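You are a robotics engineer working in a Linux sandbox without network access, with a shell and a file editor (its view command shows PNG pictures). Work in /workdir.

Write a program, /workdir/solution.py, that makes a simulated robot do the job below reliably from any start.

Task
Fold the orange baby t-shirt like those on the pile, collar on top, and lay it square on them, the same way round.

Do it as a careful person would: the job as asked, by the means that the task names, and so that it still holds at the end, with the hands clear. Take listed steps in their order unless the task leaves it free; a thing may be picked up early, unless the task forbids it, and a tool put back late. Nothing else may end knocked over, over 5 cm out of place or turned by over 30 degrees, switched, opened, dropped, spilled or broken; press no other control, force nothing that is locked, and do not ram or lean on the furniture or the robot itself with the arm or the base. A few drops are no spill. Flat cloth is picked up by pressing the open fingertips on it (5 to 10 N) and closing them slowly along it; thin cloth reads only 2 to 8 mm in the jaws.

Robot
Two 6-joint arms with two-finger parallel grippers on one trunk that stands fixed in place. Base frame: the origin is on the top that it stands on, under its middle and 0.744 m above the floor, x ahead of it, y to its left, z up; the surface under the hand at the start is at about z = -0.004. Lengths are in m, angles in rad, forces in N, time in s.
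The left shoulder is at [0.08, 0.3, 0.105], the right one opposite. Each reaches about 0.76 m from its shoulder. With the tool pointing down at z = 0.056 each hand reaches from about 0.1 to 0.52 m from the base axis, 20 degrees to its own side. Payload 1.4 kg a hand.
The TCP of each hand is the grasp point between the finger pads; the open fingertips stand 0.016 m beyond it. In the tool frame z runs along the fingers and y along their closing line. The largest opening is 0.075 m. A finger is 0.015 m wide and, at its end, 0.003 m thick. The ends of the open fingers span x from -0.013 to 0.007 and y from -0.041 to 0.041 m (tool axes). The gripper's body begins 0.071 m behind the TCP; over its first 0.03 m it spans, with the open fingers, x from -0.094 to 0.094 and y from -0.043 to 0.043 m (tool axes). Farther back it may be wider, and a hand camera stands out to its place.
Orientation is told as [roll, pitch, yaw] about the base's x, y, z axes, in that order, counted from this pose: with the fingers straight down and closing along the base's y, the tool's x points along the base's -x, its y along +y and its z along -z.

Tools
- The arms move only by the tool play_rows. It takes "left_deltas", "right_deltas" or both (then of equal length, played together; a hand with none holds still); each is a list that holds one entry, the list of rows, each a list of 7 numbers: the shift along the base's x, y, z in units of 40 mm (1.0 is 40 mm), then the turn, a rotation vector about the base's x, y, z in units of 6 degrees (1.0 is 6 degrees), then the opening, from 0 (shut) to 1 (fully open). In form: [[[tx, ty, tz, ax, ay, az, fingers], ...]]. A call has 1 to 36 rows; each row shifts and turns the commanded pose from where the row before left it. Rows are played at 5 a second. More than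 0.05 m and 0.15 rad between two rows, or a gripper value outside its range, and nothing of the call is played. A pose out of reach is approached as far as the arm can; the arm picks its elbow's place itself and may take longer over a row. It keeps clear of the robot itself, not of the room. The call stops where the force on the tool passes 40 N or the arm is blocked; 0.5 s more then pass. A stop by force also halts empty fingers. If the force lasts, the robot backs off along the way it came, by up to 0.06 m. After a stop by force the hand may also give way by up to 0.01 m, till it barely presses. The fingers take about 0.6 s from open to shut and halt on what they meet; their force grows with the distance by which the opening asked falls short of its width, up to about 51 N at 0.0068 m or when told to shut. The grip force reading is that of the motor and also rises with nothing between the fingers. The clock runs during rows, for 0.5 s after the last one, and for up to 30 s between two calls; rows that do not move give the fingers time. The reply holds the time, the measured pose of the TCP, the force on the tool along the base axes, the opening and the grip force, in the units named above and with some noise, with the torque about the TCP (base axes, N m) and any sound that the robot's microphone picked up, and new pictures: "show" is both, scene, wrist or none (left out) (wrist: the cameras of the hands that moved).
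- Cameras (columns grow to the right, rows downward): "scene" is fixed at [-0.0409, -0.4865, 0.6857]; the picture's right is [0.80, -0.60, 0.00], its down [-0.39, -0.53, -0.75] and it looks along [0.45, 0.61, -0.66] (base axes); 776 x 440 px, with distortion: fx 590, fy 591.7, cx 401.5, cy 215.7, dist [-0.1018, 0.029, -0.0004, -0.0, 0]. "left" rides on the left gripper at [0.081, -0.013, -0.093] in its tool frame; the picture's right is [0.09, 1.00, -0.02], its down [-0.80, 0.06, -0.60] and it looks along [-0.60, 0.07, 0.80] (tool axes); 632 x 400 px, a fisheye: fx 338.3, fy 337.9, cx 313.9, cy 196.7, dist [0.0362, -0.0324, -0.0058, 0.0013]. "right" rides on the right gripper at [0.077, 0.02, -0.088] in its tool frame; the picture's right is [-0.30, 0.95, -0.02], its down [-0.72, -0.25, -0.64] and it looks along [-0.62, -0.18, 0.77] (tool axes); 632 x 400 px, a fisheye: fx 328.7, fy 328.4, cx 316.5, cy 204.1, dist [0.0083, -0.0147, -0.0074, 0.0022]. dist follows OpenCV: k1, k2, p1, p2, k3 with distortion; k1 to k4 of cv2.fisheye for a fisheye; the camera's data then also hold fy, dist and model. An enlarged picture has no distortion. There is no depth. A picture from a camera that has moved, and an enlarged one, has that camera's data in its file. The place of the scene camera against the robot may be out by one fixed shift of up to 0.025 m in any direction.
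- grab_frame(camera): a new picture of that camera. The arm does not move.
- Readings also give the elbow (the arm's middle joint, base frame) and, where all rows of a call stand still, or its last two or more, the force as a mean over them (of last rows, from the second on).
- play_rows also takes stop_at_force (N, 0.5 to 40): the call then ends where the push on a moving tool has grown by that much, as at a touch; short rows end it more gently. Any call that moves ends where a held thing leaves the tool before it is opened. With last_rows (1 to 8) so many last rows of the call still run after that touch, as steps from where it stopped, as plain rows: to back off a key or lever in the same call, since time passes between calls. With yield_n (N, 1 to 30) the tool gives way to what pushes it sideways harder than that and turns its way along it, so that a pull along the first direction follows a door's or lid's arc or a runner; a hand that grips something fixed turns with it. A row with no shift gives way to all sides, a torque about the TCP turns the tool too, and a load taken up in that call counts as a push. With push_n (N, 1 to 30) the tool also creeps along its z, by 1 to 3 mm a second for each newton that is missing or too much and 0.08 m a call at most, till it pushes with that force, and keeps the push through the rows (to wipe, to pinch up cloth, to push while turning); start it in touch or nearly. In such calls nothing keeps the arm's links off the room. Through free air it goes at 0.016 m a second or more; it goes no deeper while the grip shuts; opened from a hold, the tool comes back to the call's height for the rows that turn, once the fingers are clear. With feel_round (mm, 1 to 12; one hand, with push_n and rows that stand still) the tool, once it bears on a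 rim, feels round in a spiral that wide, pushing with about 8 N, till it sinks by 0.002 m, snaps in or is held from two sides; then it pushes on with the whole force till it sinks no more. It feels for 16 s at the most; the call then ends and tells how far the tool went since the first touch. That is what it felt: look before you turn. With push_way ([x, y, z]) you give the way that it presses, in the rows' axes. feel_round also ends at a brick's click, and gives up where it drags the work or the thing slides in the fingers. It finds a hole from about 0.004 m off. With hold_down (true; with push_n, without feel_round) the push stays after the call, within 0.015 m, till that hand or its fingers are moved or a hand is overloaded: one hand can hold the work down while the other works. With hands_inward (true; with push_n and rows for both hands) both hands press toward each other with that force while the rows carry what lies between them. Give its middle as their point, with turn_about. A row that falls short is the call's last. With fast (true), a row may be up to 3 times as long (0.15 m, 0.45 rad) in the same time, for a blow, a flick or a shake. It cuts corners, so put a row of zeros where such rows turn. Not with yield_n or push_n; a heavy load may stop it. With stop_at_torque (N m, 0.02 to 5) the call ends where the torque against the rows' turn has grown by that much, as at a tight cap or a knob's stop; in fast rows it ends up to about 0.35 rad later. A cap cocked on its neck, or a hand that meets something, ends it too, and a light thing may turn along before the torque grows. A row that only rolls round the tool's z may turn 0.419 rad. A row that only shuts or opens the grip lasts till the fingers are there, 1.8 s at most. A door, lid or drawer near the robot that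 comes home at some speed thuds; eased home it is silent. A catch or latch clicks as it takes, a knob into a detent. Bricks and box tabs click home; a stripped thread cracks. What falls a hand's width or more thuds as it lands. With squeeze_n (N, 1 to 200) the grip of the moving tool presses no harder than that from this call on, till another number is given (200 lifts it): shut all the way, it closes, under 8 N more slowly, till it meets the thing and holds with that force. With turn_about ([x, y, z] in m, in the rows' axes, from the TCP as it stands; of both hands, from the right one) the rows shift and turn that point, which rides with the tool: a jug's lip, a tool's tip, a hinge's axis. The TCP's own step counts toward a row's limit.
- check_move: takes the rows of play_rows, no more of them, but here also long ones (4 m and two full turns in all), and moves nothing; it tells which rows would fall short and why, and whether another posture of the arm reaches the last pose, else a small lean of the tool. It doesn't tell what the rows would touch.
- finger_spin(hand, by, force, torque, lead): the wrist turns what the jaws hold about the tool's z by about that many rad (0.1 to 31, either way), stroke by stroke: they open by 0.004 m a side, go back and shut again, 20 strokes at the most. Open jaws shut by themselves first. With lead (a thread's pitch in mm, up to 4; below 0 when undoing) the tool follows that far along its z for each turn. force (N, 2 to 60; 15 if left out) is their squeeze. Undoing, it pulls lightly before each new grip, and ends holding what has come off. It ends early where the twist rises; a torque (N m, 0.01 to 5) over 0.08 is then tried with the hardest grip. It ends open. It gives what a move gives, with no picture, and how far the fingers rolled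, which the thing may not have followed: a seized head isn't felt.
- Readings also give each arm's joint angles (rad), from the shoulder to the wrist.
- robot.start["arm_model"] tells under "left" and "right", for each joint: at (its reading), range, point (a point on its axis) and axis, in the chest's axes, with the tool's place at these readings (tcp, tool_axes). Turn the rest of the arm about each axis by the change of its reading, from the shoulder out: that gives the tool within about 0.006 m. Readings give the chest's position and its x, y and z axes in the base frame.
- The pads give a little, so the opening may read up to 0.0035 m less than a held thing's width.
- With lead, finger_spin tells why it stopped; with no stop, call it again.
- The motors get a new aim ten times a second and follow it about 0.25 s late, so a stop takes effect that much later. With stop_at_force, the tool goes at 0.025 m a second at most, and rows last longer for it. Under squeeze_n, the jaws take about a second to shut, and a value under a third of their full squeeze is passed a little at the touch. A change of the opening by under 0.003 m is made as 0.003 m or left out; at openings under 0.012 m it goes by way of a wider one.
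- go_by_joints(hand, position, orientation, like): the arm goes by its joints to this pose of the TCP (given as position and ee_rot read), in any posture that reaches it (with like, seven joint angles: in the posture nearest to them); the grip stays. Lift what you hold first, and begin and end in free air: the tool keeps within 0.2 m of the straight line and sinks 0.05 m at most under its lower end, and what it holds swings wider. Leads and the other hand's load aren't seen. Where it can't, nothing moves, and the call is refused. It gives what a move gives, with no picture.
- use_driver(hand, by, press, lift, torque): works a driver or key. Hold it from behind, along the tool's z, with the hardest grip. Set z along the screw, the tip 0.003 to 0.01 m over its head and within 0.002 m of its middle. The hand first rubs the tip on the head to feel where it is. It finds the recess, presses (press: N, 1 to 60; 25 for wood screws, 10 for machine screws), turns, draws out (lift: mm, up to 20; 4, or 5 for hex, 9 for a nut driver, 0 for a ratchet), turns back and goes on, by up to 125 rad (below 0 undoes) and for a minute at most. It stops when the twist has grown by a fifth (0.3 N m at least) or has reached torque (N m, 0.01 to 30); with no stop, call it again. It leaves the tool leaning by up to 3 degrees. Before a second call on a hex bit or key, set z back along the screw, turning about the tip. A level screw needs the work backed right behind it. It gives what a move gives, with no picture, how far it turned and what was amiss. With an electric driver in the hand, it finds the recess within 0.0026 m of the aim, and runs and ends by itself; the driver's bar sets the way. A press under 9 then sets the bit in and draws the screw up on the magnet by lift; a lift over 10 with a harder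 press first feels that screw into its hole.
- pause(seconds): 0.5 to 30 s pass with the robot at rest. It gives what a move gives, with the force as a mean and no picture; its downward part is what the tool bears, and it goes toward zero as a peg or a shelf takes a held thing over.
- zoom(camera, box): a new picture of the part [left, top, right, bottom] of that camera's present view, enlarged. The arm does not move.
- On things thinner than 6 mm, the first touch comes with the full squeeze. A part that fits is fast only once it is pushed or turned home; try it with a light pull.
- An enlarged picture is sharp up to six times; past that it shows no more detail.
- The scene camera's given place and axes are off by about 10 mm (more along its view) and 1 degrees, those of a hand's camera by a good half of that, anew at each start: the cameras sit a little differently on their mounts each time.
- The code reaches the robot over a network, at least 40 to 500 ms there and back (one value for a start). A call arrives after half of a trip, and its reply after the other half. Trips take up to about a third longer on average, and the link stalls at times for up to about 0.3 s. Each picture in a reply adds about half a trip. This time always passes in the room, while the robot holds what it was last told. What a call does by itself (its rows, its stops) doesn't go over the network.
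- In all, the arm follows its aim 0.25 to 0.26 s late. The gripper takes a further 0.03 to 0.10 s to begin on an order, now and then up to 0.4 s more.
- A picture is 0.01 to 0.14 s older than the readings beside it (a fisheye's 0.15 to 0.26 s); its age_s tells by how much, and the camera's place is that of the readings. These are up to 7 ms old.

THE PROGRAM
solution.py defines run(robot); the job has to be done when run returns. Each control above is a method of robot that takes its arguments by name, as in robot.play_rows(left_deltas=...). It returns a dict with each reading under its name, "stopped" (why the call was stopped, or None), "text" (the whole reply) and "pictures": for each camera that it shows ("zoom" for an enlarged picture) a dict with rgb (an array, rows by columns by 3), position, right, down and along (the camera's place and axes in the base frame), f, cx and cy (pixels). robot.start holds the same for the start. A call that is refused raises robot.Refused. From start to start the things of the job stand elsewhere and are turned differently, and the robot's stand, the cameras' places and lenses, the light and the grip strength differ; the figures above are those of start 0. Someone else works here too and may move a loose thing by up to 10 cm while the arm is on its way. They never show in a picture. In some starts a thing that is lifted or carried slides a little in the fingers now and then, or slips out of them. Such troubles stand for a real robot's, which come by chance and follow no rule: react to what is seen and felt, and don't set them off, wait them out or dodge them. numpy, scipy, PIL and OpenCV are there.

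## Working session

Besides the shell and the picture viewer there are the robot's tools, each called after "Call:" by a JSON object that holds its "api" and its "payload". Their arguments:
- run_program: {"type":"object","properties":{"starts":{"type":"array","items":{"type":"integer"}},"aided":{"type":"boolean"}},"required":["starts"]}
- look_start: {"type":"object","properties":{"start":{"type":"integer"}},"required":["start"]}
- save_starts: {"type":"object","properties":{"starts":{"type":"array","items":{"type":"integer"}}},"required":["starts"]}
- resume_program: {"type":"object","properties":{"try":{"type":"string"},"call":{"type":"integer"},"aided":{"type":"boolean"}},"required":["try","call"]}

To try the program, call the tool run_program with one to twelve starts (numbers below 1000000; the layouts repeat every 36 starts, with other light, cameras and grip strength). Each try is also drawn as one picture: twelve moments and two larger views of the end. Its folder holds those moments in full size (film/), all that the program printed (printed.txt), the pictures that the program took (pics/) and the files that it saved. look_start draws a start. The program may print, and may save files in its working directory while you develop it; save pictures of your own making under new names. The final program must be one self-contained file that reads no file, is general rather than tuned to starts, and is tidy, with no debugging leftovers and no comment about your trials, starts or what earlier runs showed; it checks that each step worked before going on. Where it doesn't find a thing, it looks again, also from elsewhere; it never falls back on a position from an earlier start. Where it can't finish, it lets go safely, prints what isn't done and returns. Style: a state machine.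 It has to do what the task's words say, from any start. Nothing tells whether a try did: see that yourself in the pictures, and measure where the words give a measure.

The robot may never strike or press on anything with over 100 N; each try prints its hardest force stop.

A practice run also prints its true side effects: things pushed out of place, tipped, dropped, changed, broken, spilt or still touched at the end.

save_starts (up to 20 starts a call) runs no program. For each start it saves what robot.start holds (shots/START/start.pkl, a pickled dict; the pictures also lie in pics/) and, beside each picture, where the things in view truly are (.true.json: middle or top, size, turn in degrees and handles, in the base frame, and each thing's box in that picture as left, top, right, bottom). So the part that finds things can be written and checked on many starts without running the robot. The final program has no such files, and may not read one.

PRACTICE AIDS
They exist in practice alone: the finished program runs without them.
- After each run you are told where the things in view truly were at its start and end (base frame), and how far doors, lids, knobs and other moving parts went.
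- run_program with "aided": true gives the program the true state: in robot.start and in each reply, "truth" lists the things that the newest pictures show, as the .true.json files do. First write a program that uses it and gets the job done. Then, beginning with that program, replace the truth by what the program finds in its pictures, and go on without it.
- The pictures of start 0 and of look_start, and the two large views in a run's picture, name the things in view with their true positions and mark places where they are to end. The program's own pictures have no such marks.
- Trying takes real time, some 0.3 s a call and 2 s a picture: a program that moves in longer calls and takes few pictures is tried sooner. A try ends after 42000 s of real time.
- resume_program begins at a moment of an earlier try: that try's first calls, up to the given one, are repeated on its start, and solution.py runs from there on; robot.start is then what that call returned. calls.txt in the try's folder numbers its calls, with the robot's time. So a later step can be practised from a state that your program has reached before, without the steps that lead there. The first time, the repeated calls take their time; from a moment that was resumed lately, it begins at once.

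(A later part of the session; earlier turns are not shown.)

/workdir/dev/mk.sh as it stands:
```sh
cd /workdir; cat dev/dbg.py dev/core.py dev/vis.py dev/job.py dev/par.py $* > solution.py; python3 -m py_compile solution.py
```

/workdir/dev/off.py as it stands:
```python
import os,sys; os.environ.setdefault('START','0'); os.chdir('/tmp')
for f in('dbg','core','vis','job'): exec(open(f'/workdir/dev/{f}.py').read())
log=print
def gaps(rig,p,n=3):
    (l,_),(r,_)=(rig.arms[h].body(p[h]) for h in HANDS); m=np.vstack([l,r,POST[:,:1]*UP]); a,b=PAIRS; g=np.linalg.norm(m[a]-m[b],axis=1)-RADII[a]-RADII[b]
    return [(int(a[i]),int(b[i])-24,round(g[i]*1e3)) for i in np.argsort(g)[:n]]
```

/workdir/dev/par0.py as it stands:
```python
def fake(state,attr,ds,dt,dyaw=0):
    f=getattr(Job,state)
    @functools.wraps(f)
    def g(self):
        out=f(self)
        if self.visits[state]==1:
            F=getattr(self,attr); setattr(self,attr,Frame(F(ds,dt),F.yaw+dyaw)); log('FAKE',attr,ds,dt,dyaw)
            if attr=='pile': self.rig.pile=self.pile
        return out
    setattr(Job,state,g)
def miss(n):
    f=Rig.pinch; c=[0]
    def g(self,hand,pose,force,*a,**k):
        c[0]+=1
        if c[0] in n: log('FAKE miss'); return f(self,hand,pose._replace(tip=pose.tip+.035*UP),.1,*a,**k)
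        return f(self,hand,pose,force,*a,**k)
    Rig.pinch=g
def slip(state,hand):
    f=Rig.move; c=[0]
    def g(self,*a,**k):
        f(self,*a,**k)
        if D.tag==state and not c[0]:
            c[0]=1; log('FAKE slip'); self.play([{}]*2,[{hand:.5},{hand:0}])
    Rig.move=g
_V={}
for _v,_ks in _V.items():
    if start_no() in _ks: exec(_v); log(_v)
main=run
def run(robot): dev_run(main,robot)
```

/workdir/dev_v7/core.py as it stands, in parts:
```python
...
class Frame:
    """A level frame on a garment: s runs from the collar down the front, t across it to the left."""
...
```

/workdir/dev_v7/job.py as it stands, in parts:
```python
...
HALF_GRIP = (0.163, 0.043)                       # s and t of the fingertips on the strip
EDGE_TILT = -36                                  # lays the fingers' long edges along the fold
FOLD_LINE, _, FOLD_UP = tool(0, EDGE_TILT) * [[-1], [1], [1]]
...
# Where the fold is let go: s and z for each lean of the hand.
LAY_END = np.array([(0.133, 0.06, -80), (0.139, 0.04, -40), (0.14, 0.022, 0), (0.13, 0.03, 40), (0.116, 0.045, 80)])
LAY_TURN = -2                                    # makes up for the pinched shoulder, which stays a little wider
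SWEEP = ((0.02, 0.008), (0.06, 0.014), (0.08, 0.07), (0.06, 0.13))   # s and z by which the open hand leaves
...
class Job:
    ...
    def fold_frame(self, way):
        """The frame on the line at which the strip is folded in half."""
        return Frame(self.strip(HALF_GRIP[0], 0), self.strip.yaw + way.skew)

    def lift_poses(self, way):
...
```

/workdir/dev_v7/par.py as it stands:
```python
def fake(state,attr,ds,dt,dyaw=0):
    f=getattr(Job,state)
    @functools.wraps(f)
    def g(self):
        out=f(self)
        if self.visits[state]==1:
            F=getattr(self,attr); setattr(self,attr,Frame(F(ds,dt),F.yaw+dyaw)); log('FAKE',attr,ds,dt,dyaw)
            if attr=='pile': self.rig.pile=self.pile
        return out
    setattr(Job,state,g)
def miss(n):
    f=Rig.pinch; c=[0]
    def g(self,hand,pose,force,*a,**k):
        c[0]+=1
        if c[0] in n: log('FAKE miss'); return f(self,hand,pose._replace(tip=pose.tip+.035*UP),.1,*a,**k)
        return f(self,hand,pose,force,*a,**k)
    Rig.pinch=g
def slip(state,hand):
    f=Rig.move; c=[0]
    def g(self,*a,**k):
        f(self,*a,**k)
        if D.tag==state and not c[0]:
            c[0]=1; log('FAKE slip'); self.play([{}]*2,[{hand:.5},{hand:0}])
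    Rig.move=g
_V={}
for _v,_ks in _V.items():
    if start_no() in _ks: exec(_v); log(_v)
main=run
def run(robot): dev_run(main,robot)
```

Call:
{"api": "run_program", "payload": {"starts": [1054,10,46,82,154,190,262,19,55,91,67,47], "aided": true}}

```text
start 1054: the program ran to its end; ended at 162 s after 95 calls; force stops 0; side effects: none; picture: runs/063_start1054/film.png
truly, at the start (base frame, m): orange baby t-shirt middle [0.322, 0.086, -0.008], its own corners (two of the hem, then the upper outer ends) [[0.503, -0.05, -0.008], [0.505, 0.219, -0.006], [0.236, 0.295, -0.007], [0.233, -0.123, -0.007]], the middle of its top edge [0.161, 0.087, -0.008], 100% lying open; folded blue baby t-shirt middle [0.473, 0.412, 0.04], turned 48.0 degrees; folded yellow baby t-shirt middle [0.469, 0.411, 0.02], turned 50.0 degrees; folded green baby t-shirt middle [0.477, 0.41, 0.0], turned 47.0 degrees
truly, at the end (base frame, m): orange baby t-shirt middle [0.47, 0.404, 0.062], its own corners (two of the hem, then the upper outer ends) [[0.421, 0.417, 0.055], [0.449, 0.466, 0.054], [0.449, 0.37, 0.062], [0.438, 0.471, 0.058]], the middle of its top edge [0.393, 0.475, 0.038], 31% lying open; folded blue baby t-shirt middle [0.473, 0.412, 0.04], turned 48.0 degrees; folded yellow baby t-shirt middle [0.469, 0.411, 0.02], turned 50.0 degrees; folded green baby t-shirt middle [0.477, 0.41, 0.0], turned 47.0 degrees
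The shirt is folded and lies on the pile.

start 10: the program ran to its end; ended at 149 s after 95 calls; force stops 0; side effects: none; picture: runs/063_start10/film.png
truly, at the start (base frame, m): orange baby t-shirt middle [0.322, 0.086, -0.008], its own corners (two of the hem, then the upper outer ends) [[0.503, -0.05, -0.008], [0.505, 0.219, -0.006], [0.236, 0.295, -0.007], [0.233, -0.123, -0.007]], the middle of its top edge [0.161, 0.087, -0.008], 100% lying open; folded blue baby t-shirt middle [0.473, 0.412, 0.04], turned 48.0 degrees; folded yellow baby t-shirt middle [0.469, 0.411, 0.02], turned 50.0 degrees; folded green baby t-shirt middle [0.477, 0.41, 0.0], turned 47.0 degrees
truly, at the end (base frame, m): orange baby t-shirt middle [0.471, 0.407, 0.062], its own corners (two of the hem, then the upper outer ends) [[0.412, 0.417, 0.054], [0.452, 0.485, 0.055], [0.43, 0.364, 0.065], [0.438, 0.462, 0.058]], the middle of its top edge [0.403, 0.48, 0.04], 29% lying open; folded blue baby t-shirt middle [0.473, 0.412, 0.04], turned 48.0 degrees; folded yellow baby t-shirt middle [0.469, 0.411, 0.02], turned 50.0 degrees; folded green baby t-shirt middle [0.477, 0.41, 0.0], turned 47.0 degrees
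The shirt is folded and lies on the pile.

start 46: the program ran to its end; ended at 173 s after 98 calls; force stops 0; side effects: none; picture: runs/063_start46/film.png
truly, at the start (base frame, m): orange baby t-shirt middle [0.322, 0.086, -0.008], its own corners (two of the hem, then the upper outer ends) [[0.503, -0.05, -0.008], [0.505, 0.219, -0.006], [0.236, 0.295, -0.007], [0.233, -0.123, -0.007]], the middle of its top edge [0.161, 0.087, -0.008], 100% lying open; folded blue baby t-shirt middle [0.473, 0.412, 0.04], turned 48.0 degrees; folded yellow baby t-shirt middle [0.469, 0.411, 0.02], turned 50.0 degrees; folded green baby t-shirt middle [0.477, 0.41, 0.0], turned 47.0 degrees
truly, at the end (base frame, m): orange baby t-shirt middle [0.472, 0.406, 0.061], its own corners (two of the hem, then the upper outer ends) [[0.415, 0.424, 0.057], [0.468, 0.473, 0.054], [0.434, 0.379, 0.06], [0.451, 0.473, 0.057]], the middle of its top edge [0.399, 0.477, 0.039], 31% lying open; folded blue baby t-shirt middle [0.473, 0.412, 0.04], turned 48.0 degrees; folded yellow baby t-shirt middle [0.469, 0.411, 0.02], turned 50.0 degrees; folded green baby t-shirt middle [0.477, 0.41, 0.0], turned 47.0 degrees
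The shirt is folded and lies on the pile.

start 82: the program ran to its end; ended at 180 s after 95 calls; force stops 0; side effects: none; picture: runs/063_start82/film.png
truly, at the start (base frame, m): orange baby t-shirt middle [0.322, 0.086, -0.008], its own corners (two of the hem, then the upper outer ends) [[0.503, -0.05, -0.008], [0.505, 0.219, -0.006], [0.236, 0.295, -0.007], [0.233, -0.123, -0.007]], the middle of its top edge [0.161, 0.087, -0.008], 100% lying open; folded blue baby t-shirt middle [0.473, 0.412, 0.04], turned 48.0 degrees; folded yellow baby t-shirt middle [0.469, 0.411, 0.02], turned 50.0 degrees; folded green baby t-shirt middle [0.477, 0.41, 0.0], turned 47.0 degrees
truly, at the end (base frame, m): orange baby t-shirt middle [0.472, 0.404, 0.062], its own corners (two of the hem, then the upper outer ends) [[0.406, 0.407, 0.054], [0.459, 0.483, 0.054], [0.443, 0.374, 0.06], [0.436, 0.462, 0.054]], the middle of its top edge [0.403, 0.478, 0.04], 30% lying open; folded blue baby t-shirt middle [0.473, 0.412, 0.04], turned 48.0 degrees; folded green baby t-shirt middle [0.477, 0.41, 0.0], turned 47.0 degrees
The shirt is folded and lies on the pile.

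start 154: the program ran to its end; ended at 173 s after 98 calls; force stops 0; side effects: none; picture: runs/063_start154/film.png
truly, at the start (base frame, m): orange baby t-shirt middle [0.322, 0.086, -0.008], its own corners (two of the hem, then the upper outer ends) [[0.503, -0.05, -0.008], [0.505, 0.219, -0.006], [0.236, 0.295, -0.007], [0.233, -0.123, -0.007]], the middle of its top edge [0.161, 0.087, -0.008], 100% lying open; folded blue baby t-shirt middle [0.473, 0.412, 0.04], turned 48.0 degrees; folded yellow baby t-shirt middle [0.469, 0.411, 0.02], turned 50.0 degrees; folded green baby t-shirt middle [0.477, 0.41, 0.0], turned 47.0 degrees
truly, at the end (base frame, m): orange baby t-shirt middle [0.47, 0.41, 0.062], its own corners (two of the hem, then the upper outer ends) [[0.418, 0.425, 0.056], [0.445, 0.483, 0.055], [0.455, 0.384, 0.059], [0.434, 0.471, 0.055]], the middle of its top edge [0.397, 0.478, 0.036], 30% lying open; folded blue baby t-shirt middle [0.473, 0.412, 0.04], turned 48.0 degrees; folded yellow baby t-shirt middle [0.469, 0.411, 0.02], turned 50.0 degrees; folded green baby t-shirt middle [0.477, 0.41, 0.0], turned 47.0 degrees
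The shirt is folded and lies on the pile.

start 190: the program ran to its end; ended at 156 s after 95 calls; force stops 0; side effects: none; picture: runs/063_start190/film.png
truly, at the start (base frame, m): orange baby t-shirt middle [0.322, 0.086, -0.008], its own corners (two of the hem, then the upper outer ends) [[0.503, -0.05, -0.008], [0.505, 0.219, -0.006], [0.236, 0.295, -0.007], [0.233, -0.123, -0.007]], the middle of its top edge [0.161, 0.087, -0.008], 100% lying open; folded blue baby t-shirt middle [0.473, 0.412, 0.04], turned 48.0 degrees; folded yellow baby t-shirt middle [0.469, 0.411, 0.02], turned 50.0 degrees; folded green baby t-shirt middle [0.477, 0.41, 0.0], turned 47.0 degrees
truly, at the end (base frame, m): orange baby t-shirt middle [0.463, 0.406, 0.062], its own corners (two of the hem, then the upper outer ends) [[0.403, 0.415, 0.057], [0.44, 0.483, 0.054], [0.438, 0.374, 0.061], [0.44, 0.475, 0.064]], the middle of its top edge [0.395, 0.473, 0.035], 29% lying open; folded blue baby t-shirt middle [0.473, 0.412, 0.04], turned 48.0 degrees; folded yellow baby t-shirt middle [0.469, 0.411, 0.02], turned 50.0 degrees; folded green baby t-shirt middle [0.477, 0.41, 0.0], turned 47.0 degrees
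The shirt is folded and lies on the pile.

start 262: the program ran to its end; ended at 192 s after 98 calls; force stops 0; side effects: none; picture: runs/063_start262/film.png
truly, at the start (base frame, m): orange baby t-shirt middle [0.322, 0.086, -0.008], its own corners (two of the hem, then the upper outer ends) [[0.503, -0.05, -0.008], [0.505, 0.219, -0.006], [0.236, 0.295, -0.007], [0.233, -0.123, -0.007]], the middle of its top edge [0.161, 0.087, -0.008], 100% lying open; folded blue baby t-shirt middle [0.473, 0.412, 0.04], turned 48.0 degrees; folded yellow baby t-shirt middle [0.469, 0.411, 0.02], turned 50.0 degrees; folded green baby t-shirt middle [0.477, 0.41, 0.0], turned 47.0 degrees
truly, at the end (base frame, m): orange baby t-shirt middle [0.469, 0.404, 0.061], its own corners (two of the hem, then the upper outer ends) [[0.389, 0.414, 0.055], [0.459, 0.484, 0.055], [0.437, 0.369, 0.059], [0.457, 0.47, 0.061]], the middle of its top edge [0.394, 0.472, 0.038], 30% lying open; folded blue baby t-shirt middle [0.473, 0.412, 0.04], turned 48.0 degrees; folded yellow baby t-shirt middle [0.469, 0.411, 0.02], turned 50.0 degrees; folded green baby t-shirt middle [0.477, 0.41, 0.0], turned 47.0 degrees
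The shirt is folded and lies on the pile.

start 19: the program ran to its end; ended at 158 s after 95 calls; force stops 0; side effects: none; picture: runs/063_start19/film.png
truly, at the start (base frame, m): orange baby t-shirt middle [0.302, 0.106, -0.004], its own corners (two of the hem, then the upper outer ends) [[0.496, -0.012, -0.004], [0.471, 0.256, -0.002], [0.196, 0.307, -0.003], [0.234, -0.11, -0.003]], the middle of its top edge [0.142, 0.092, -0.004], 100% lying open; folded blue baby t-shirt middle [0.353, 0.526, 0.044], turned 70.0 degrees; folded yellow baby t-shirt middle [0.35, 0.531, 0.024], turned 72.0 degrees; folded green baby t-shirt middle [0.357, 0.535, 0.004], turned 69.0 degrees
truly, at the end (base frame, m): orange baby t-shirt middle [0.359, 0.521, 0.066], its own corners (two of the hem, then the upper outer ends) [[0.292, 0.508, 0.059], [0.305, 0.575, 0.058], [0.345, 0.48, 0.065], [0.332, 0.588, 0.073]], the middle of its top edge [0.265, 0.562, 0.053], 29% lying open
The shirt is folded and lies on the pile.

start 55: the program ran to its end; ended at 159 s after 95 calls; force stops 0; side effects: none; picture: runs/063_start55/film.png
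truly, at the start (base frame, m): orange baby t-shirt middle [0.302, 0.106, -0.004], its own corners (two of the hem, then the upper outer ends) [[0.496, -0.012, -0.004], [0.471, 0.256, -0.002], [0.196, 0.307, -0.003], [0.234, -0.11, -0.003]], the middle of its top edge [0.142, 0.092, -0.004], 100% lying open; folded blue baby t-shirt middle [0.353, 0.526, 0.044], turned 70.0 degrees; folded yellow baby t-shirt middle [0.35, 0.531, 0.024], turned 72.0 degrees; folded green baby t-shirt middle [0.357, 0.535, 0.004], turned 69.0 degrees
truly, at the end (base frame, m): orange baby t-shirt middle [0.363, 0.523, 0.066], its own corners (two of the hem, then the upper outer ends) [[0.302, 0.521, 0.058], [0.32, 0.566, 0.058], [0.339, 0.479, 0.07], [0.321, 0.587, 0.064]], the middle of its top edge [0.265, 0.565, 0.049], 29% lying open
The shirt is folded and lies on the pile.

start 91: the program ran to its end; ended at 158 s after 95 calls; force stops 0; side effects: none; picture: runs/063_start91/film.png
truly, at the start (base frame, m): orange baby t-shirt middle [0.302, 0.106, -0.004], its own corners (two of the hem, then the upper outer ends) [[0.496, -0.012, -0.004], [0.471, 0.256, -0.002], [0.196, 0.307, -0.003], [0.234, -0.11, -0.003]], the middle of its top edge [0.142, 0.092, -0.004], 100% lying open; folded blue baby t-shirt middle [0.353, 0.526, 0.044], turned 70.0 degrees; folded yellow baby t-shirt middle [0.35, 0.531, 0.024], turned 72.0 degrees; folded green baby t-shirt middle [0.357, 0.535, 0.004], turned 69.0 degrees
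truly, at the end (base frame, m): orange baby t-shirt middle [0.357, 0.524, 0.066], its own corners (two of the hem, then the upper outer ends) [[0.286, 0.497, 0.056], [0.305, 0.579, 0.059], [0.334, 0.484, 0.065], [0.32, 0.57, 0.066]], the middle of its top edge [0.266, 0.567, 0.05], 30% lying open
The shirt is folded and lies on the pile.

start 67: the program ran to its end; ended at 170 s after 99 calls; force stops 0; side effects: none; picture: runs/063_start67/film.png
truly, at the start (base frame, m): orange baby t-shirt middle [0.284, 0.16, 0.001], its own corners (two of the hem, then the upper outer ends) [[0.471, 0.032, 0.001], [0.462, 0.301, 0.003], [0.19, 0.366, 0.002], [0.204, -0.052, 0.002]], the middle of its top edge [0.124, 0.155, 0.0], 100% lying open; folded blue baby t-shirt middle [0.289, 0.557, 0.049], turned 72.0 degrees; folded yellow baby t-shirt middle [0.284, 0.56, 0.029], turned 73.0 degrees; folded green baby t-shirt middle [0.292, 0.563, 0.009], turned 70.0 degrees
truly, at the end (base frame, m): orange baby t-shirt middle [0.302, 0.559, 0.07], its own corners (two of the hem, then the upper outer ends) [[0.245, 0.562, 0.066], [0.249, 0.627, 0.063], [0.28, 0.512, 0.069], [0.261, 0.617, 0.074]], the middle of its top edge [0.211, 0.602, 0.061], 29% lying open
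The shirt is folded and lies on the pile.

start 47: the program ran to its end; ended at 163 s after 96 calls; force stops 0; side effects: none; picture: runs/063_start47/film.png
truly, at the start (base frame, m): orange baby t-shirt middle [0.373, 0.111, -0.004], its own corners (two of the hem, then the upper outer ends) [[0.553, -0.027, -0.005], [0.557, 0.242, -0.002], [0.289, 0.322, -0.004], [0.282, -0.096, -0.004]], the middle of its top edge [0.212, 0.114, -0.005], 100% lying open; folded blue baby t-shirt middle [0.328, 0.557, 0.043], turned 51.0 degrees; folded yellow baby t-shirt middle [0.324, 0.555, 0.023], turned 52.0 degrees; folded green baby t-shirt middle [0.332, 0.555, 0.003], turned 49.0 degrees
truly, at the end (base frame, m): orange baby t-shirt middle [0.345, 0.546, 0.065], its own corners (two of the hem, then the upper outer ends) [[0.26, 0.557, 0.06], [0.308, 0.612, 0.059], [0.327, 0.504, 0.062], [0.324, 0.611, 0.068]], the middle of its top edge [0.274, 0.62, 0.055], 30% lying open
The shirt is folded and lies on the pile.
```

```bash
cd /workdir && V=-60 python dev/an.py 063 | cut -c1-150; for d in runs/063*; do echo "${d##*start}: $(grep -h '^pile' $d/log.txt | tail -1)"; grep -h '^lay\|^top0\|^end' $d/log.txt | cut -c1-110; done | head -100; grep -h '^way' runs/063_start10/log.txt; python dev/ev.py 063 6 250 | tail -1 | cut -c1-100
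```

```text
way lay k | aL aR aF tL tR sF smin tmin tmax star | end slope,turn,lean mid slope,turn,lean
1 -60 d 12 mean [0,4,2,68,-77,178,-10,-82,71,-1,0,-1,-65,0,-1,-81] sd [2,5,3,4,5,6,4,5,4,5,2,2,4,0,3,3]
   10 10 [2,-8,1,66,-76,173,-10,-83,69,1,0,-2,-64,0,-2,-78]
   10 46 [-4,-3,-4,67,-79,181,-11,-86,71,-4,0,-2,-63,0,-2,-78]
   10 82 [2,4,7,69,-80,180,-5,-88,74,1,0,-2,-64,0,-2,-78]
   10 154 [2,8,-1,70,-78,168,-11,-87,73,-2,0,-2,-62,0,-2,-78]
   10 190 [0,8,9,59,-86,171,-13,-89,60,-8,0,-2,-63,0,-2,-78]
   10 262 [-1,3,1,66,-80,174,-12,-86,69,-6,0,-2,-64,0,-2,-79]
   10 1054 [3,6,4,66,-81,176,-15,-85,68,-7,0,-2,-63,0,-2,-78]
   11 47 [1,6,2,73,-75,191,-1,-79,74,6,-6,6,-75,0,8,-87]
   19 19 [2,7,5,65,-75,182,-10,-78,68,-1,0,-1,-64,0,-2,-82]
   19 55 [0,4,1,70,-69,186,-11,-75,71,3,0,-1,-63,0,-2,-82]
   19 91 [-1,9,2,72,-76,177,-11,-81,73,5,0,-1,-64,0,-2,-83]
   31 67 [-3,2,0,77,-68,184,-9,-71,79,4,0,-1,-70,0,2,-86]
10: pile [-5,0,-1,1]
lay [[-46,-33,20],[-48,41,3],[-53,-57,96],[-70,18,37],[-81,5,-6]]
lay [[34,-36,13],[7,38,3],[16,-60,88],[7,18,30],[-2,5,-14]]
lay [[37,-37,2],[14,39,4],[66,-63,49],[20,16,12],[-8,5,-23]]
lay [[41,-36,6],[25,39,5],[89,-64,12],[32,15,13],[-7,4,-8]]
top0 [40,14] [[40,-36],[25,40],[90,-64],[33,16],[-6,4]]
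end [[40,-37],[25,40],[89,-64],[30,14],[-9,4]] blue [0,0,0,0]
1054: pile [-3,0,-3,1]
lay [[-39,-25,18],[-41,26,4],[-48,-40,91],[-71,25,33],[-83,-2,-11]]
lay [[39,-29,8],[15,24,2],[23,-43,80],[1,24,22],[-12,0,-21]]
lay [[35,-28,3],[25,25,4],[75,-49,40],[12,22,7],[-13,-2,-31]]
lay [[46,-30,8],[39,23,4],[99,-49,12],[26,19,12],[-12,-6,-9]]
top0 [38,14] [[46,-29],[38,24],[100,-47],[26,20],[-12,-6]]
end [[47,-31],[35,24],[99,-47],[24,20],[-13,-7]] blue [0,0,0,0]
154: pile [-4,0,-1,2]
lay [[-39,-22,17],[-48,35,3],[-46,-34,85],[-76,22,27],[-90,-1,-12]]
lay [[41,-27,6],[-1,33,0],[26,-38,73],[-6,21,16],[-17,0,-23]]
lay [[30,-22,4],[1,32,4],[73,-40,30],[2,16,5],[-13,0,-33]]
lay [[38,-26,7],[18,32,6],[89,-35,9],[20,17,11],[-13,0,-11]]
top0 [40,15] [[42,-25],[21,33],[94,-32],[22,19],[-12,0]]
end [[39,-27],[21,34],[94,-33],[21,18],[-12,-2]] blue [0,0,0,0]
19: pile [-6,3,-5,2]
lay [[-34,-32,16],[-44,31,5],[-50,-40,87],[-70,52,50],[-79,-1,-8]]
lay [[41,-39,9],[5,30,3],[21,-43,79],[-1,50,41],[-8,-1,-16]]
lay [[25,-38,4],[8,29,4],[70,-45,42],[18,49,28],[-13,-1,-19]]
lay [[39,-40,8],[27,27,5],[97,-48,11],[48,47,27],[-3,1,0]]
top0 [37,14] [[38,-37],[27,29],[97,-46],[50,50],[-2,4]]
end [[37,-37],[28,31],[96,-46],[49,52],[-6,5]] blue [0,-2,0,1]
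190: pile [-5,0,-3,1]
lay [[-48,-36,17],[-49,35,0],[-57,-44,91],[-74,32,35],[-88,-4,-11]]
lay [[33,-37,9],[2,36,2],[16,-46,82],[-1,32,27],[-6,-2,-19]]
lay [[32,-38,2],[9,34,3],[64,-50,46],[13,29,15],[-12,-1,-24]]
lay [[36,-44,10],[16,30,5],[88,-50,10],[24,25,17],[-10,-7,-12]]
top0 [39,14] [[36,-43],[16,30],[90,-50],[24,25],[-10,-7]]
end [[35,-45],[17,31],[88,-52],[22,25],[-10,-7]] blue [0,0,0,0]
262: pile [-4,-1,-5,0]
lay [[-49,-53,11],[-46,45,5],[-56,-53,88],[-71,37,50],[-80,-4,-7]]
lay [[5,-52,3],[6,43,2],[11,-54,77],[3,36,40],[-2,-3,-17]]
lay [[11,-50,2],[20,45,4],[66,-55,39],[29,32,13],[-10,-5,-27]]
lay [[25,-54,7],[30,44,5],[88,-57,9],[40,29,14],[-9,-10,-11]]
top0 [44,13] [[26,-53],[30,44],[91,-56],[40,31],[-9,-10]]
end [[25,-55],[30,44],[91,-56],[38,32],[-10,-8]] blue [0,0,0,0]
46: pile [-3,3,-4,1]
lay [[-50,-20,17],[-42,37,11],[-59,-49,74],[-71,37,34],[-79,2,-12]]
lay [[26,-24,5],[19,33,2],[13,-51,61],[2,34,22],[-4,1,-24]]
lay [[27,-26,6],[33,41,4],[61,-54,30],[19,33,8],[-11,2,-29]]
lay [[40,-32,9],[46,40,5],[82,-52,8],[32,28,8],[-10,-3,-9]]
top0 [42,13] [[39,-31],[45,41],[82,-52],[32,29],[-10,-3]]
end [[38,-30],[44,42],[82,-51],[32,31],[-9,-1]] blue [0,0,0,0]
47: pile [5,4,-5,0]
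lay [[-38,-41,11],[-52,28,11],[-43,-40,101],[-76,38,42],[-74,8,-5]]
lay [[-2,-42,2],[-1,30,3],[17,-39,87],[-6,44,30],[-10,15,-17]]
lay [[7,-42,4],[14,28,5],[76,-43,53],[21,41,19],[-8,14,-17]]
lay [[34,-42,8],[38,28,6],[115,-42,27],[51,40,18],[6,14,2]]
top0 [37,14] [[36,-42],[39,29],[122,-42],[53,40],[9,15]]
end [[36,-43],[39,30],[122,-42],[52,39],[7,15]] blue [0,0,0,0]
55: pile [-5,5,-3,1]
lay [[-39,-20,17],[-44,26,13],[-44,-50,85],[-63,48,36],[-71,7,-13]]
lay [[40,-22,7],[34,23,3],[23,-53,75],[9,47,27],[-3,7,-22]]
lay [[34,-21,8],[36,26,4],[70,-54,39],[24,46,12],[-8,7,-21]]
lay [[43,-23,8],[44,26,4],[92,-50,13],[38,45,15],[-6,8,-4]]
top0 [39,14] [[43,-22],[45,27],[92,-48],[39,47],[-6,9]]
end [[43,-22],[44,26],[92,-49],[38,46],[-7,7]] blue [0,0,0,0]
67: pile [-11,2,2,1]
lay [[-55,-14,16],[-50,49,4],[-57,-44,78],[-79,42,33],[-81,5,-11]]
lay [[12,-15,2],[-1,48,-6],[9,-45,63],[-4,46,20],[-12,11,-24]]
lay [[18,-11,8],[1,47,0],[61,-48,31],[10,44,17],[-13,13,-24]]
lay [[47,-9,13],[30,51,6],[95,-47,9],[44,47,19],[2,15,1]]
top0 [46,13] [[46,-9],[30,52],[94,-46],[43,48],[2,17]]
end [[46,-9],[29,54],[94,-46],[44,48],[1,19]] blue [0,0,0,0]
82: pile [-5,1,-5,0]
lay [[-48,-38,19],[-51,48,6],[-56,-42,91],[-71,21,36],[-76,2,-5]]
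lay [[29,-41,8],[10,47,3],[16,-44,81],[8,20,26],[-2,3,-15]]
lay [[42,-41,2],[16,46,3],[69,-49,43],[23,16,6],[-8,3,-24]]
lay [[45,-44,5],[31,45,5],[92,-50,10],[31,14,5],[-7,1,-8]]
top0 [47,15] [[46,-44],[30,44],[94,-48],[31,14],[-7,1]]
end [[43,-49],[31,43],[92,-48],[28,12],[-7,2]] blue [0,0,0,0]
91: pile [-6,2,-5,1]
lay [[-40,-48,12],[-51,32,4],[-52,-45,74],[-67,35,47],[-82,8,-6]]
lay [[40,-50,6],[16,35,3],[20,-46,66],[12,36,40],[-2,10,-14]]
lay [[23,-50,2],[16,34,4],[65,-47,34],[28,31,16],[-7,10,-21]]
lay [[37,-49,6],[26,32,5],[86,-46,10],[43,31,14],[-4,8,-3]]
top0 [40,14] [[36,-49],[26,33],[86,-46],[43,31],[-4,9]]
end [[36,-50],[26,33],[86,-46],[43,30],[-7,9]] blue [0,0,0,0]
way 1 -60 d 87 7.1 [[0,1,-66],[0,0,-79],[0,0,-79],[0,-2,-78],[0,-2,-74],[0,-2,-69],[0,-2,-64]]
1054(10) 1 -60 d 87 156,144,129 w 6.8 seen [12,2,2,-14] | hem -42,-31 -54,24 sl 10,-47 -65,20 n -102
```

View /workdir/dev/m.png

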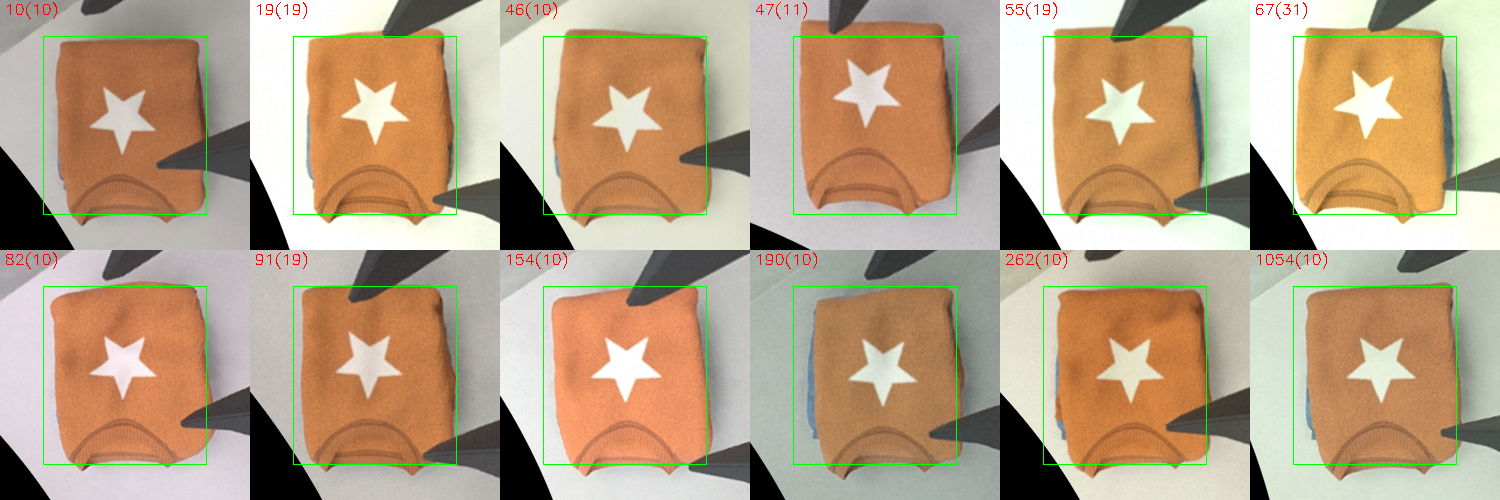

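```bash
cd /workdir && cp dev/par0.py dev/par.py && python - <<'E'
p='dev/job.py'; s=open(p).read()
a='LAY_END = np.array([(0.133, 0.06, -80), (0.139, 0.04, -40), (0.14, 0.022, 0), (0.13, 0.03, 40), (0.116, 0.045, 80)])\n'
b='''LAY_END = np.array([(0.133, 0.058, -75), (0.146, 0.05, -60), (0.145, 0.04, -40), (0.14, 0.022, 0),
                    (0.13, 0.03, 40), (0.116, 0.045, 80)])
'''
assert a in s; s=s.replace(a,b)
a='EDGE_TILT = -36 '
b='HALF_GRIP_PER_DEGREE = 0.0001                    # a hand that leans back in laying pays out the upper half\n'+a
assert a in s; s=s.replace(a,b)
a='        return Frame(self.strip(HALF_GRIP[0], 0), self.strip.yaw + way.skew)\n'
b='        return Frame(self.strip(HALF_GRIP[0] + min(way.lean, 0) * HALF_GRIP_PER_DEGREE, 0), self.strip.yaw + way.skew)\n'
assert a in s; s=s.replace(a,b)
open(p,'w').write(s)
E
python dev/feas7.py | fold -w 200; bash dev/mk.sh
```

```text
0:-1,30,87 t0 j8 c50; 1:1,0,87 t10 j9 c50; 2:1,0,87 t0 j10 c50; 3:1,0,87 t20 j9 c50; 4:1,0,87 t0 j9 c50; 5:-1,30,102 t0 j8 c50; 6:1,0,87 t0 j10 c50; 7:-1,30,87 t0 j10 c50; 8:1,0,87 t0 j11 c50; 9:1,0,8
7 t0 j8 c50; 10:1,-60,87 t30 j9 c50; 11:1,-60,87 t60 j10 c50; 12:1,0,102 t0 j9 c50; 13:-1,30,87 t0 j9 c50; 14:1,0,87 t10 j10 c50; 15:1,0,87 t10 j9 c50; 16:1,0,87 t30 j8 c50; 17:1,0,87 t0 j10 c50; 18:1
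,0,87 t60 j8 c50; 19:1,-60,87 t30 j9 c50; 20:-1,30,87 t0 j8 c50; 21:1,0,102 t0 j8 c50; 22:1,0,102 t0 j8 c50; 23:1,0,87 t0 j10 c50; 24:1,-60,87 t50 j14 c50; 25:1,0,87 t0 j9 c50; 26:1,0,87 t20 j9 c50; 2
7:1,0,87 t0 j10 c50; 28:-1,30,87 t0 j10 c50; 29:1,0,87 t0 j9 c47; 30:1,0,87 t0 j10 c50; 31:1,-60,87 t40 j9 c50; 32:1,0,87 t0 j9 c50; 33:1,0,87 t10 j10 c49; 34:-1,30,87 t0 j8 c50; 35:1,0,87 t0 j9 c50;
```

Call:
{"api": "run_program", "payload": {"starts": [1054,46,154,190,55,91,67,103,47,83,636,672], "aided": true}}

```text
start 1054: the program ran to its end; ended at 159 s after 90 calls; force stops 0; side effects: none; picture: runs/064_start1054/film.png
truly, at the start (base frame, m): orange baby t-shirt middle [0.322, 0.086, -0.008], its own corners (two of the hem, then the upper outer ends) [[0.503, -0.05, -0.008], [0.505, 0.219, -0.006], [0.236, 0.295, -0.007], [0.233, -0.123, -0.007]], the middle of its top edge [0.161, 0.087, -0.008], 100% lying open; folded blue baby t-shirt middle [0.473, 0.412, 0.04], turned 48.0 degrees; folded yellow baby t-shirt middle [0.469, 0.411, 0.02], turned 50.0 degrees; folded green baby t-shirt middle [0.477, 0.41, 0.0], turned 47.0 degrees
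truly, at the end (base frame, m): orange baby t-shirt middle [0.476, 0.399, 0.062], its own corners (two of the hem, then the upper outer ends) [[0.408, 0.429, 0.057], [0.464, 0.478, 0.054], [0.458, 0.364, 0.059], [0.454, 0.459, 0.062]], the middle of its top edge [0.401, 0.463, 0.052], 30% lying open; folded blue baby t-shirt middle [0.473, 0.412, 0.04], turned 48.0 degrees; folded yellow baby t-shirt middle [0.469, 0.411, 0.02], turned 50.0 degrees; folded green baby t-shirt middle [0.477, 0.41, 0.0], turned 47.0 degrees
The shirt is folded and lies on the pile.

start 46: the program ran to its end; ended at 171 s after 93 calls; force stops 0; side effects: none; picture: runs/064_start46/film.png
truly, at the start (base frame, m): orange baby t-shirt middle [0.322, 0.086, -0.008], its own corners (two of the hem, then the upper outer ends) [[0.503, -0.05, -0.008], [0.505, 0.219, -0.006], [0.236, 0.295, -0.007], [0.233, -0.123, -0.007]], the middle of its top edge [0.161, 0.087, -0.008], 100% lying open; folded blue baby t-shirt middle [0.473, 0.412, 0.04], turned 48.0 degrees; folded yellow baby t-shirt middle [0.469, 0.411, 0.02], turned 50.0 degrees; folded green baby t-shirt middle [0.477, 0.41, 0.0], turned 47.0 degrees
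truly, at the end (base frame, m): orange baby t-shirt middle [0.476, 0.404, 0.062], its own corners (two of the hem, then the upper outer ends) [[0.399, 0.433, 0.055], [0.443, 0.476, 0.055], [0.45, 0.363, 0.059], [0.468, 0.456, 0.064]], the middle of its top edge [0.412, 0.478, 0.051], 28% lying open; folded blue baby t-shirt middle [0.473, 0.412, 0.04], turned 48.0 degrees; folded yellow baby t-shirt middle [0.469, 0.411, 0.02], turned 50.0 degrees; folded green baby t-shirt middle [0.477, 0.41, 0.0], turned 47.0 degrees
The shirt is folded and lies on the pile.

start 154: the program ran to its end; ended at 171 s after 93 calls; force stops 0; side effects: none; picture: runs/064_start154/film.png
truly, at the start (base frame, m): orange baby t-shirt middle [0.322, 0.086, -0.008], its own corners (two of the hem, then the upper outer ends) [[0.503, -0.05, -0.008], [0.505, 0.219, -0.006], [0.236, 0.295, -0.007], [0.233, -0.123, -0.007]], the middle of its top edge [0.161, 0.087, -0.008], 100% lying open; folded blue baby t-shirt middle [0.473, 0.412, 0.04], turned 48.0 degrees; folded yellow baby t-shirt middle [0.469, 0.411, 0.02], turned 50.0 degrees; folded green baby t-shirt middle [0.477, 0.41, 0.0], turned 47.0 degrees
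truly, at the end (base frame, m): orange baby t-shirt middle [0.479, 0.401, 0.061], its own corners (two of the hem, then the upper outer ends) [[0.401, 0.422, 0.057], [0.455, 0.485, 0.054], [0.445, 0.367, 0.06], [0.461, 0.465, 0.065]], the middle of its top edge [0.404, 0.466, 0.052], 30% lying open; folded blue baby t-shirt middle [0.473, 0.412, 0.04], turned 48.0 degrees; folded yellow baby t-shirt middle [0.469, 0.411, 0.02], turned 50.0 degrees; folded green baby t-shirt middle [0.477, 0.41, 0.0], turned 47.0 degrees
The shirt is folded and lies on the pile.

start 190: the program ran to its end; ended at 155 s after 90 calls; force stops 0; side effects: none; picture: runs/064_start190/film.png
truly, at the start (base frame, m): orange baby t-shirt middle [0.322, 0.086, -0.008], its own corners (two of the hem, then the upper outer ends) [[0.503, -0.05, -0.008], [0.505, 0.219, -0.006], [0.236, 0.295, -0.007], [0.233, -0.123, -0.007]], the middle of its top edge [0.161, 0.087, -0.008], 100% lying open; folded blue baby t-shirt middle [0.473, 0.412, 0.04], turned 48.0 degrees; folded yellow baby t-shirt middle [0.469, 0.411, 0.02], turned 50.0 degrees; folded green baby t-shirt middle [0.477, 0.41, 0.0], turned 47.0 degrees
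truly, at the end (base frame, m): orange baby t-shirt middle [0.484, 0.396, 0.063], its own corners (two of the hem, then the upper outer ends) [[0.403, 0.417, 0.056], [0.459, 0.471, 0.055], [0.462, 0.357, 0.059], [0.479, 0.447, 0.069]], the middle of its top edge [0.427, 0.475, 0.052], 29% lying open; folded blue baby t-shirt middle [0.473, 0.412, 0.04], turned 48.0 degrees; folded yellow baby t-shirt middle [0.469, 0.411, 0.02], turned 50.0 degrees; folded green baby t-shirt middle [0.477, 0.41, 0.0], turned 47.0 degrees
The shirt is folded and lies on the pile.

start 55: the program ran to its end; ended at 158 s after 90 calls; force stops 0; side effects: none; picture: runs/064_start55/film.png
truly, at the start (base frame, m): orange baby t-shirt middle [0.302, 0.106, -0.004], its own corners (two of the hem, then the upper outer ends) [[0.496, -0.012, -0.004], [0.471, 0.256, -0.002], [0.196, 0.307, -0.003], [0.234, -0.11, -0.003]], the middle of its top edge [0.142, 0.092, -0.004], 100% lying open; folded blue baby t-shirt middle [0.353, 0.526, 0.044], turned 70.0 degrees; folded yellow baby t-shirt middle [0.35, 0.531, 0.024], turned 72.0 degrees; folded green baby t-shirt middle [0.357, 0.535, 0.004], turned 69.0 degrees
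truly, at the end (base frame, m): orange baby t-shirt middle [0.366, 0.521, 0.066], its own corners (two of the hem, then the upper outer ends) [[0.28, 0.52, 0.057], [0.319, 0.577, 0.059], [0.344, 0.476, 0.065], [0.339, 0.583, 0.074]], the middle of its top edge [0.284, 0.571, 0.056], 28% lying open
The shirt is folded and lies on the pile.

start 91: the program ran to its end; ended at 151 s after 90 calls; force stops 0; side effects: none; picture: runs/064_start91/film.png
truly, at the start (base frame, m): orange baby t-shirt middle [0.302, 0.106, -0.004], its own corners (two of the hem, then the upper outer ends) [[0.496, -0.012, -0.004], [0.471, 0.256, -0.002], [0.196, 0.307, -0.003], [0.234, -0.11, -0.003]], the middle of its top edge [0.142, 0.092, -0.004], 100% lying open; folded blue baby t-shirt middle [0.353, 0.526, 0.044], turned 70.0 degrees; folded yellow baby t-shirt middle [0.35, 0.531, 0.024], turned 72.0 degrees; folded green baby t-shirt middle [0.357, 0.535, 0.004], turned 69.0 degrees
truly, at the end (base frame, m): orange baby t-shirt middle [0.362, 0.52, 0.065], its own corners (two of the hem, then the upper outer ends) [[0.274, 0.514, 0.061], [0.325, 0.606, 0.059], [0.334, 0.477, 0.067], [0.323, 0.563, 0.064]], the middle of its top edge [0.27, 0.555, 0.055], 31% lying open
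The shirt is folded and lies on the pile.

start 67: the program ran to its end; ended at 169 s after 94 calls; force stops 0; side effects: none; picture: runs/064_start67/film.png
truly, at the start (base frame, m): orange baby t-shirt middle [0.284, 0.16, 0.001], its own corners (two of the hem, then the upper outer ends) [[0.471, 0.032, 0.001], [0.462, 0.301, 0.003], [0.19, 0.366, 0.002], [0.204, -0.052, 0.002]], the middle of its top edge [0.124, 0.155, 0.0], 100% lying open; folded blue baby t-shirt middle [0.289, 0.557, 0.049], turned 72.0 degrees; folded yellow baby t-shirt middle [0.284, 0.56, 0.029], turned 73.0 degrees; folded green baby t-shirt middle [0.292, 0.563, 0.009], turned 70.0 degrees
truly, at the end (base frame, m): orange baby t-shirt middle [0.315, 0.557, 0.07], its own corners (two of the hem, then the upper outer ends) [[0.228, 0.544, 0.069], [0.248, 0.613, 0.064], [0.294, 0.509, 0.068], [0.288, 0.611, 0.073]], the middle of its top edge [0.228, 0.594, 0.06], 28% lying open
The shirt is folded and lies on the pile.

start 103: the program ran to its end; ended at 161 s after 94 calls; force stops 0; side effects: none; picture: runs/064_start103/film.png
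truly, at the start (base frame, m): orange baby t-shirt middle [0.284, 0.16, 0.001], its own corners (two of the hem, then the upper outer ends) [[0.471, 0.032, 0.001], [0.462, 0.301, 0.003], [0.19, 0.366, 0.002], [0.204, -0.052, 0.002]], the middle of its top edge [0.124, 0.155, 0.0], 100% lying open; folded blue baby t-shirt middle [0.289, 0.557, 0.049], turned 72.0 degrees; folded yellow baby t-shirt middle [0.284, 0.56, 0.029], turned 73.0 degrees; folded green baby t-shirt middle [0.292, 0.563, 0.009], turned 70.0 degrees
truly, at the end (base frame, m): orange baby t-shirt middle [0.305, 0.552, 0.07], its own corners (two of the hem, then the upper outer ends) [[0.222, 0.539, 0.067], [0.236, 0.601, 0.065], [0.3, 0.51, 0.068], [0.277, 0.596, 0.072]], the middle of its top edge [0.214, 0.581, 0.061], 29% lying open
The shirt is folded and lies on the pile.

start 47: the program ran to its end; ended at 158 s after 91 calls; force stops 0; side effects: none; picture: runs/064_start47/film.png
truly, at the start (base frame, m): orange baby t-shirt middle [0.373, 0.111, -0.004], its own corners (two of the hem, then the upper outer ends) [[0.553, -0.027, -0.005], [0.557, 0.242, -0.002], [0.289, 0.322, -0.004], [0.282, -0.096, -0.004]], the middle of its top edge [0.212, 0.114, -0.005], 100% lying open; folded blue baby t-shirt middle [0.328, 0.557, 0.043], turned 51.0 degrees; folded yellow baby t-shirt middle [0.324, 0.555, 0.023], turned 52.0 degrees; folded green baby t-shirt middle [0.332, 0.555, 0.003], turned 49.0 degrees
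truly, at the end (base frame, m): orange baby t-shirt middle [0.341, 0.546, 0.066], its own corners (two of the hem, then the upper outer ends) [[0.258, 0.566, 0.061], [0.297, 0.618, 0.059], [0.31, 0.509, 0.064], [0.325, 0.602, 0.068]], the middle of its top edge [0.272, 0.61, 0.055], 28% lying open
The shirt is folded and lies on the pile.

start 83: the program ran to its end; ended at 156 s after 91 calls; force stops 0; side effects: none; picture: runs/064_start83/film.png
truly, at the start (base frame, m): orange baby t-shirt middle [0.373, 0.111, -0.004], its own corners (two of the hem, then the upper outer ends) [[0.553, -0.027, -0.005], [0.557, 0.242, -0.002], [0.289, 0.322, -0.004], [0.282, -0.096, -0.004]], the middle of its top edge [0.212, 0.114, -0.005], 100% lying open; folded blue baby t-shirt middle [0.328, 0.557, 0.043], turned 51.0 degrees; folded yellow baby t-shirt middle [0.324, 0.555, 0.023], turned 52.0 degrees; folded green baby t-shirt middle [0.332, 0.555, 0.003], turned 49.0 degrees
truly, at the end (base frame, m): orange baby t-shirt middle [0.343, 0.545, 0.065], its own corners (two of the hem, then the upper outer ends) [[0.28, 0.577, 0.064], [0.309, 0.64, 0.059], [0.331, 0.495, 0.063], [0.325, 0.601, 0.065]], the middle of its top edge [0.274, 0.609, 0.055], 29% lying open
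The shirt is folded and lies on the pile.

start 636: the program ran to its end; ended at 185 s after 96 calls; force stops 0; side effects: none; picture: runs/064_start636/film.png
truly, at the start (base frame, m): orange baby t-shirt middle [0.258, 0.062, -0.001], its own corners (two of the hem, then the upper outer ends) [[0.361, -0.139, -0.001], [0.48, 0.102, 0.001], [0.272, 0.289, 0.0], [0.086, -0.086, 0.0]], the middle of its top edge [0.113, 0.134, -0.002], 100% lying open; folded blue baby t-shirt middle [0.559, 0.287, 0.047], turned 16.0 degrees; folded yellow baby t-shirt middle [0.555, 0.288, 0.027], turned 17.0 degrees; folded green baby t-shirt middle [0.562, 0.283, 0.007], turned 15.0 degrees
truly, at the end (base frame, m): orange baby t-shirt middle [0.566, 0.263, 0.067], its own corners (two of the hem, then the upper outer ends) [[0.475, 0.318, 0.063], [0.584, 0.362, 0.064], [0.526, 0.254, 0.065], [0.594, 0.301, 0.07]], the middle of its top edge [0.543, 0.353, 0.059], 30% lying open; folded blue baby t-shirt middle [0.559, 0.287, 0.047], turned 16.0 degrees; folded yellow baby t-shirt middle [0.555, 0.288, 0.027], turned 17.0 degrees; folded green baby t-shirt middle [0.562, 0.283, 0.007], turned 15.0 degrees
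The shirt is folded and lies on the pile.

start 672: the program ran to its end; ended at 175 s after 100 calls; force stops 0; side effects: none; picture: runs/064_start672/film.png
truly, at the start (base frame, m): orange baby t-shirt middle [0.258, 0.062, -0.001], its own corners (two of the hem, then the upper outer ends) [[0.361, -0.139, -0.001], [0.48, 0.102, 0.001], [0.272, 0.289, 0.0], [0.086, -0.086, 0.0]], the middle of its top edge [0.113, 0.134, -0.002], 100% lying open; folded blue baby t-shirt middle [0.559, 0.287, 0.047], turned 16.0 degrees; folded yellow baby t-shirt middle [0.555, 0.288, 0.027], turned 17.0 degrees; folded green baby t-shirt middle [0.562, 0.283, 0.007], turned 15.0 degrees
truly, at the end (base frame, m): orange baby t-shirt middle [0.566, 0.259, 0.067], its own corners (two of the hem, then the upper outer ends) [[0.499, 0.333, 0.065], [0.586, 0.365, 0.067], [0.529, 0.231, 0.066], [0.592, 0.29, 0.069]], the middle of its top edge [0.544, 0.343, 0.063], 29% lying open; folded blue baby t-shirt middle [0.559, 0.287, 0.047], turned 16.0 degrees; folded yellow baby t-shirt middle [0.555, 0.288, 0.027], turned 17.0 degrees; folded green baby t-shirt middle [0.562, 0.283, 0.007], turned 15.0 degrees
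The shirt is folded and lies on the pile.
```

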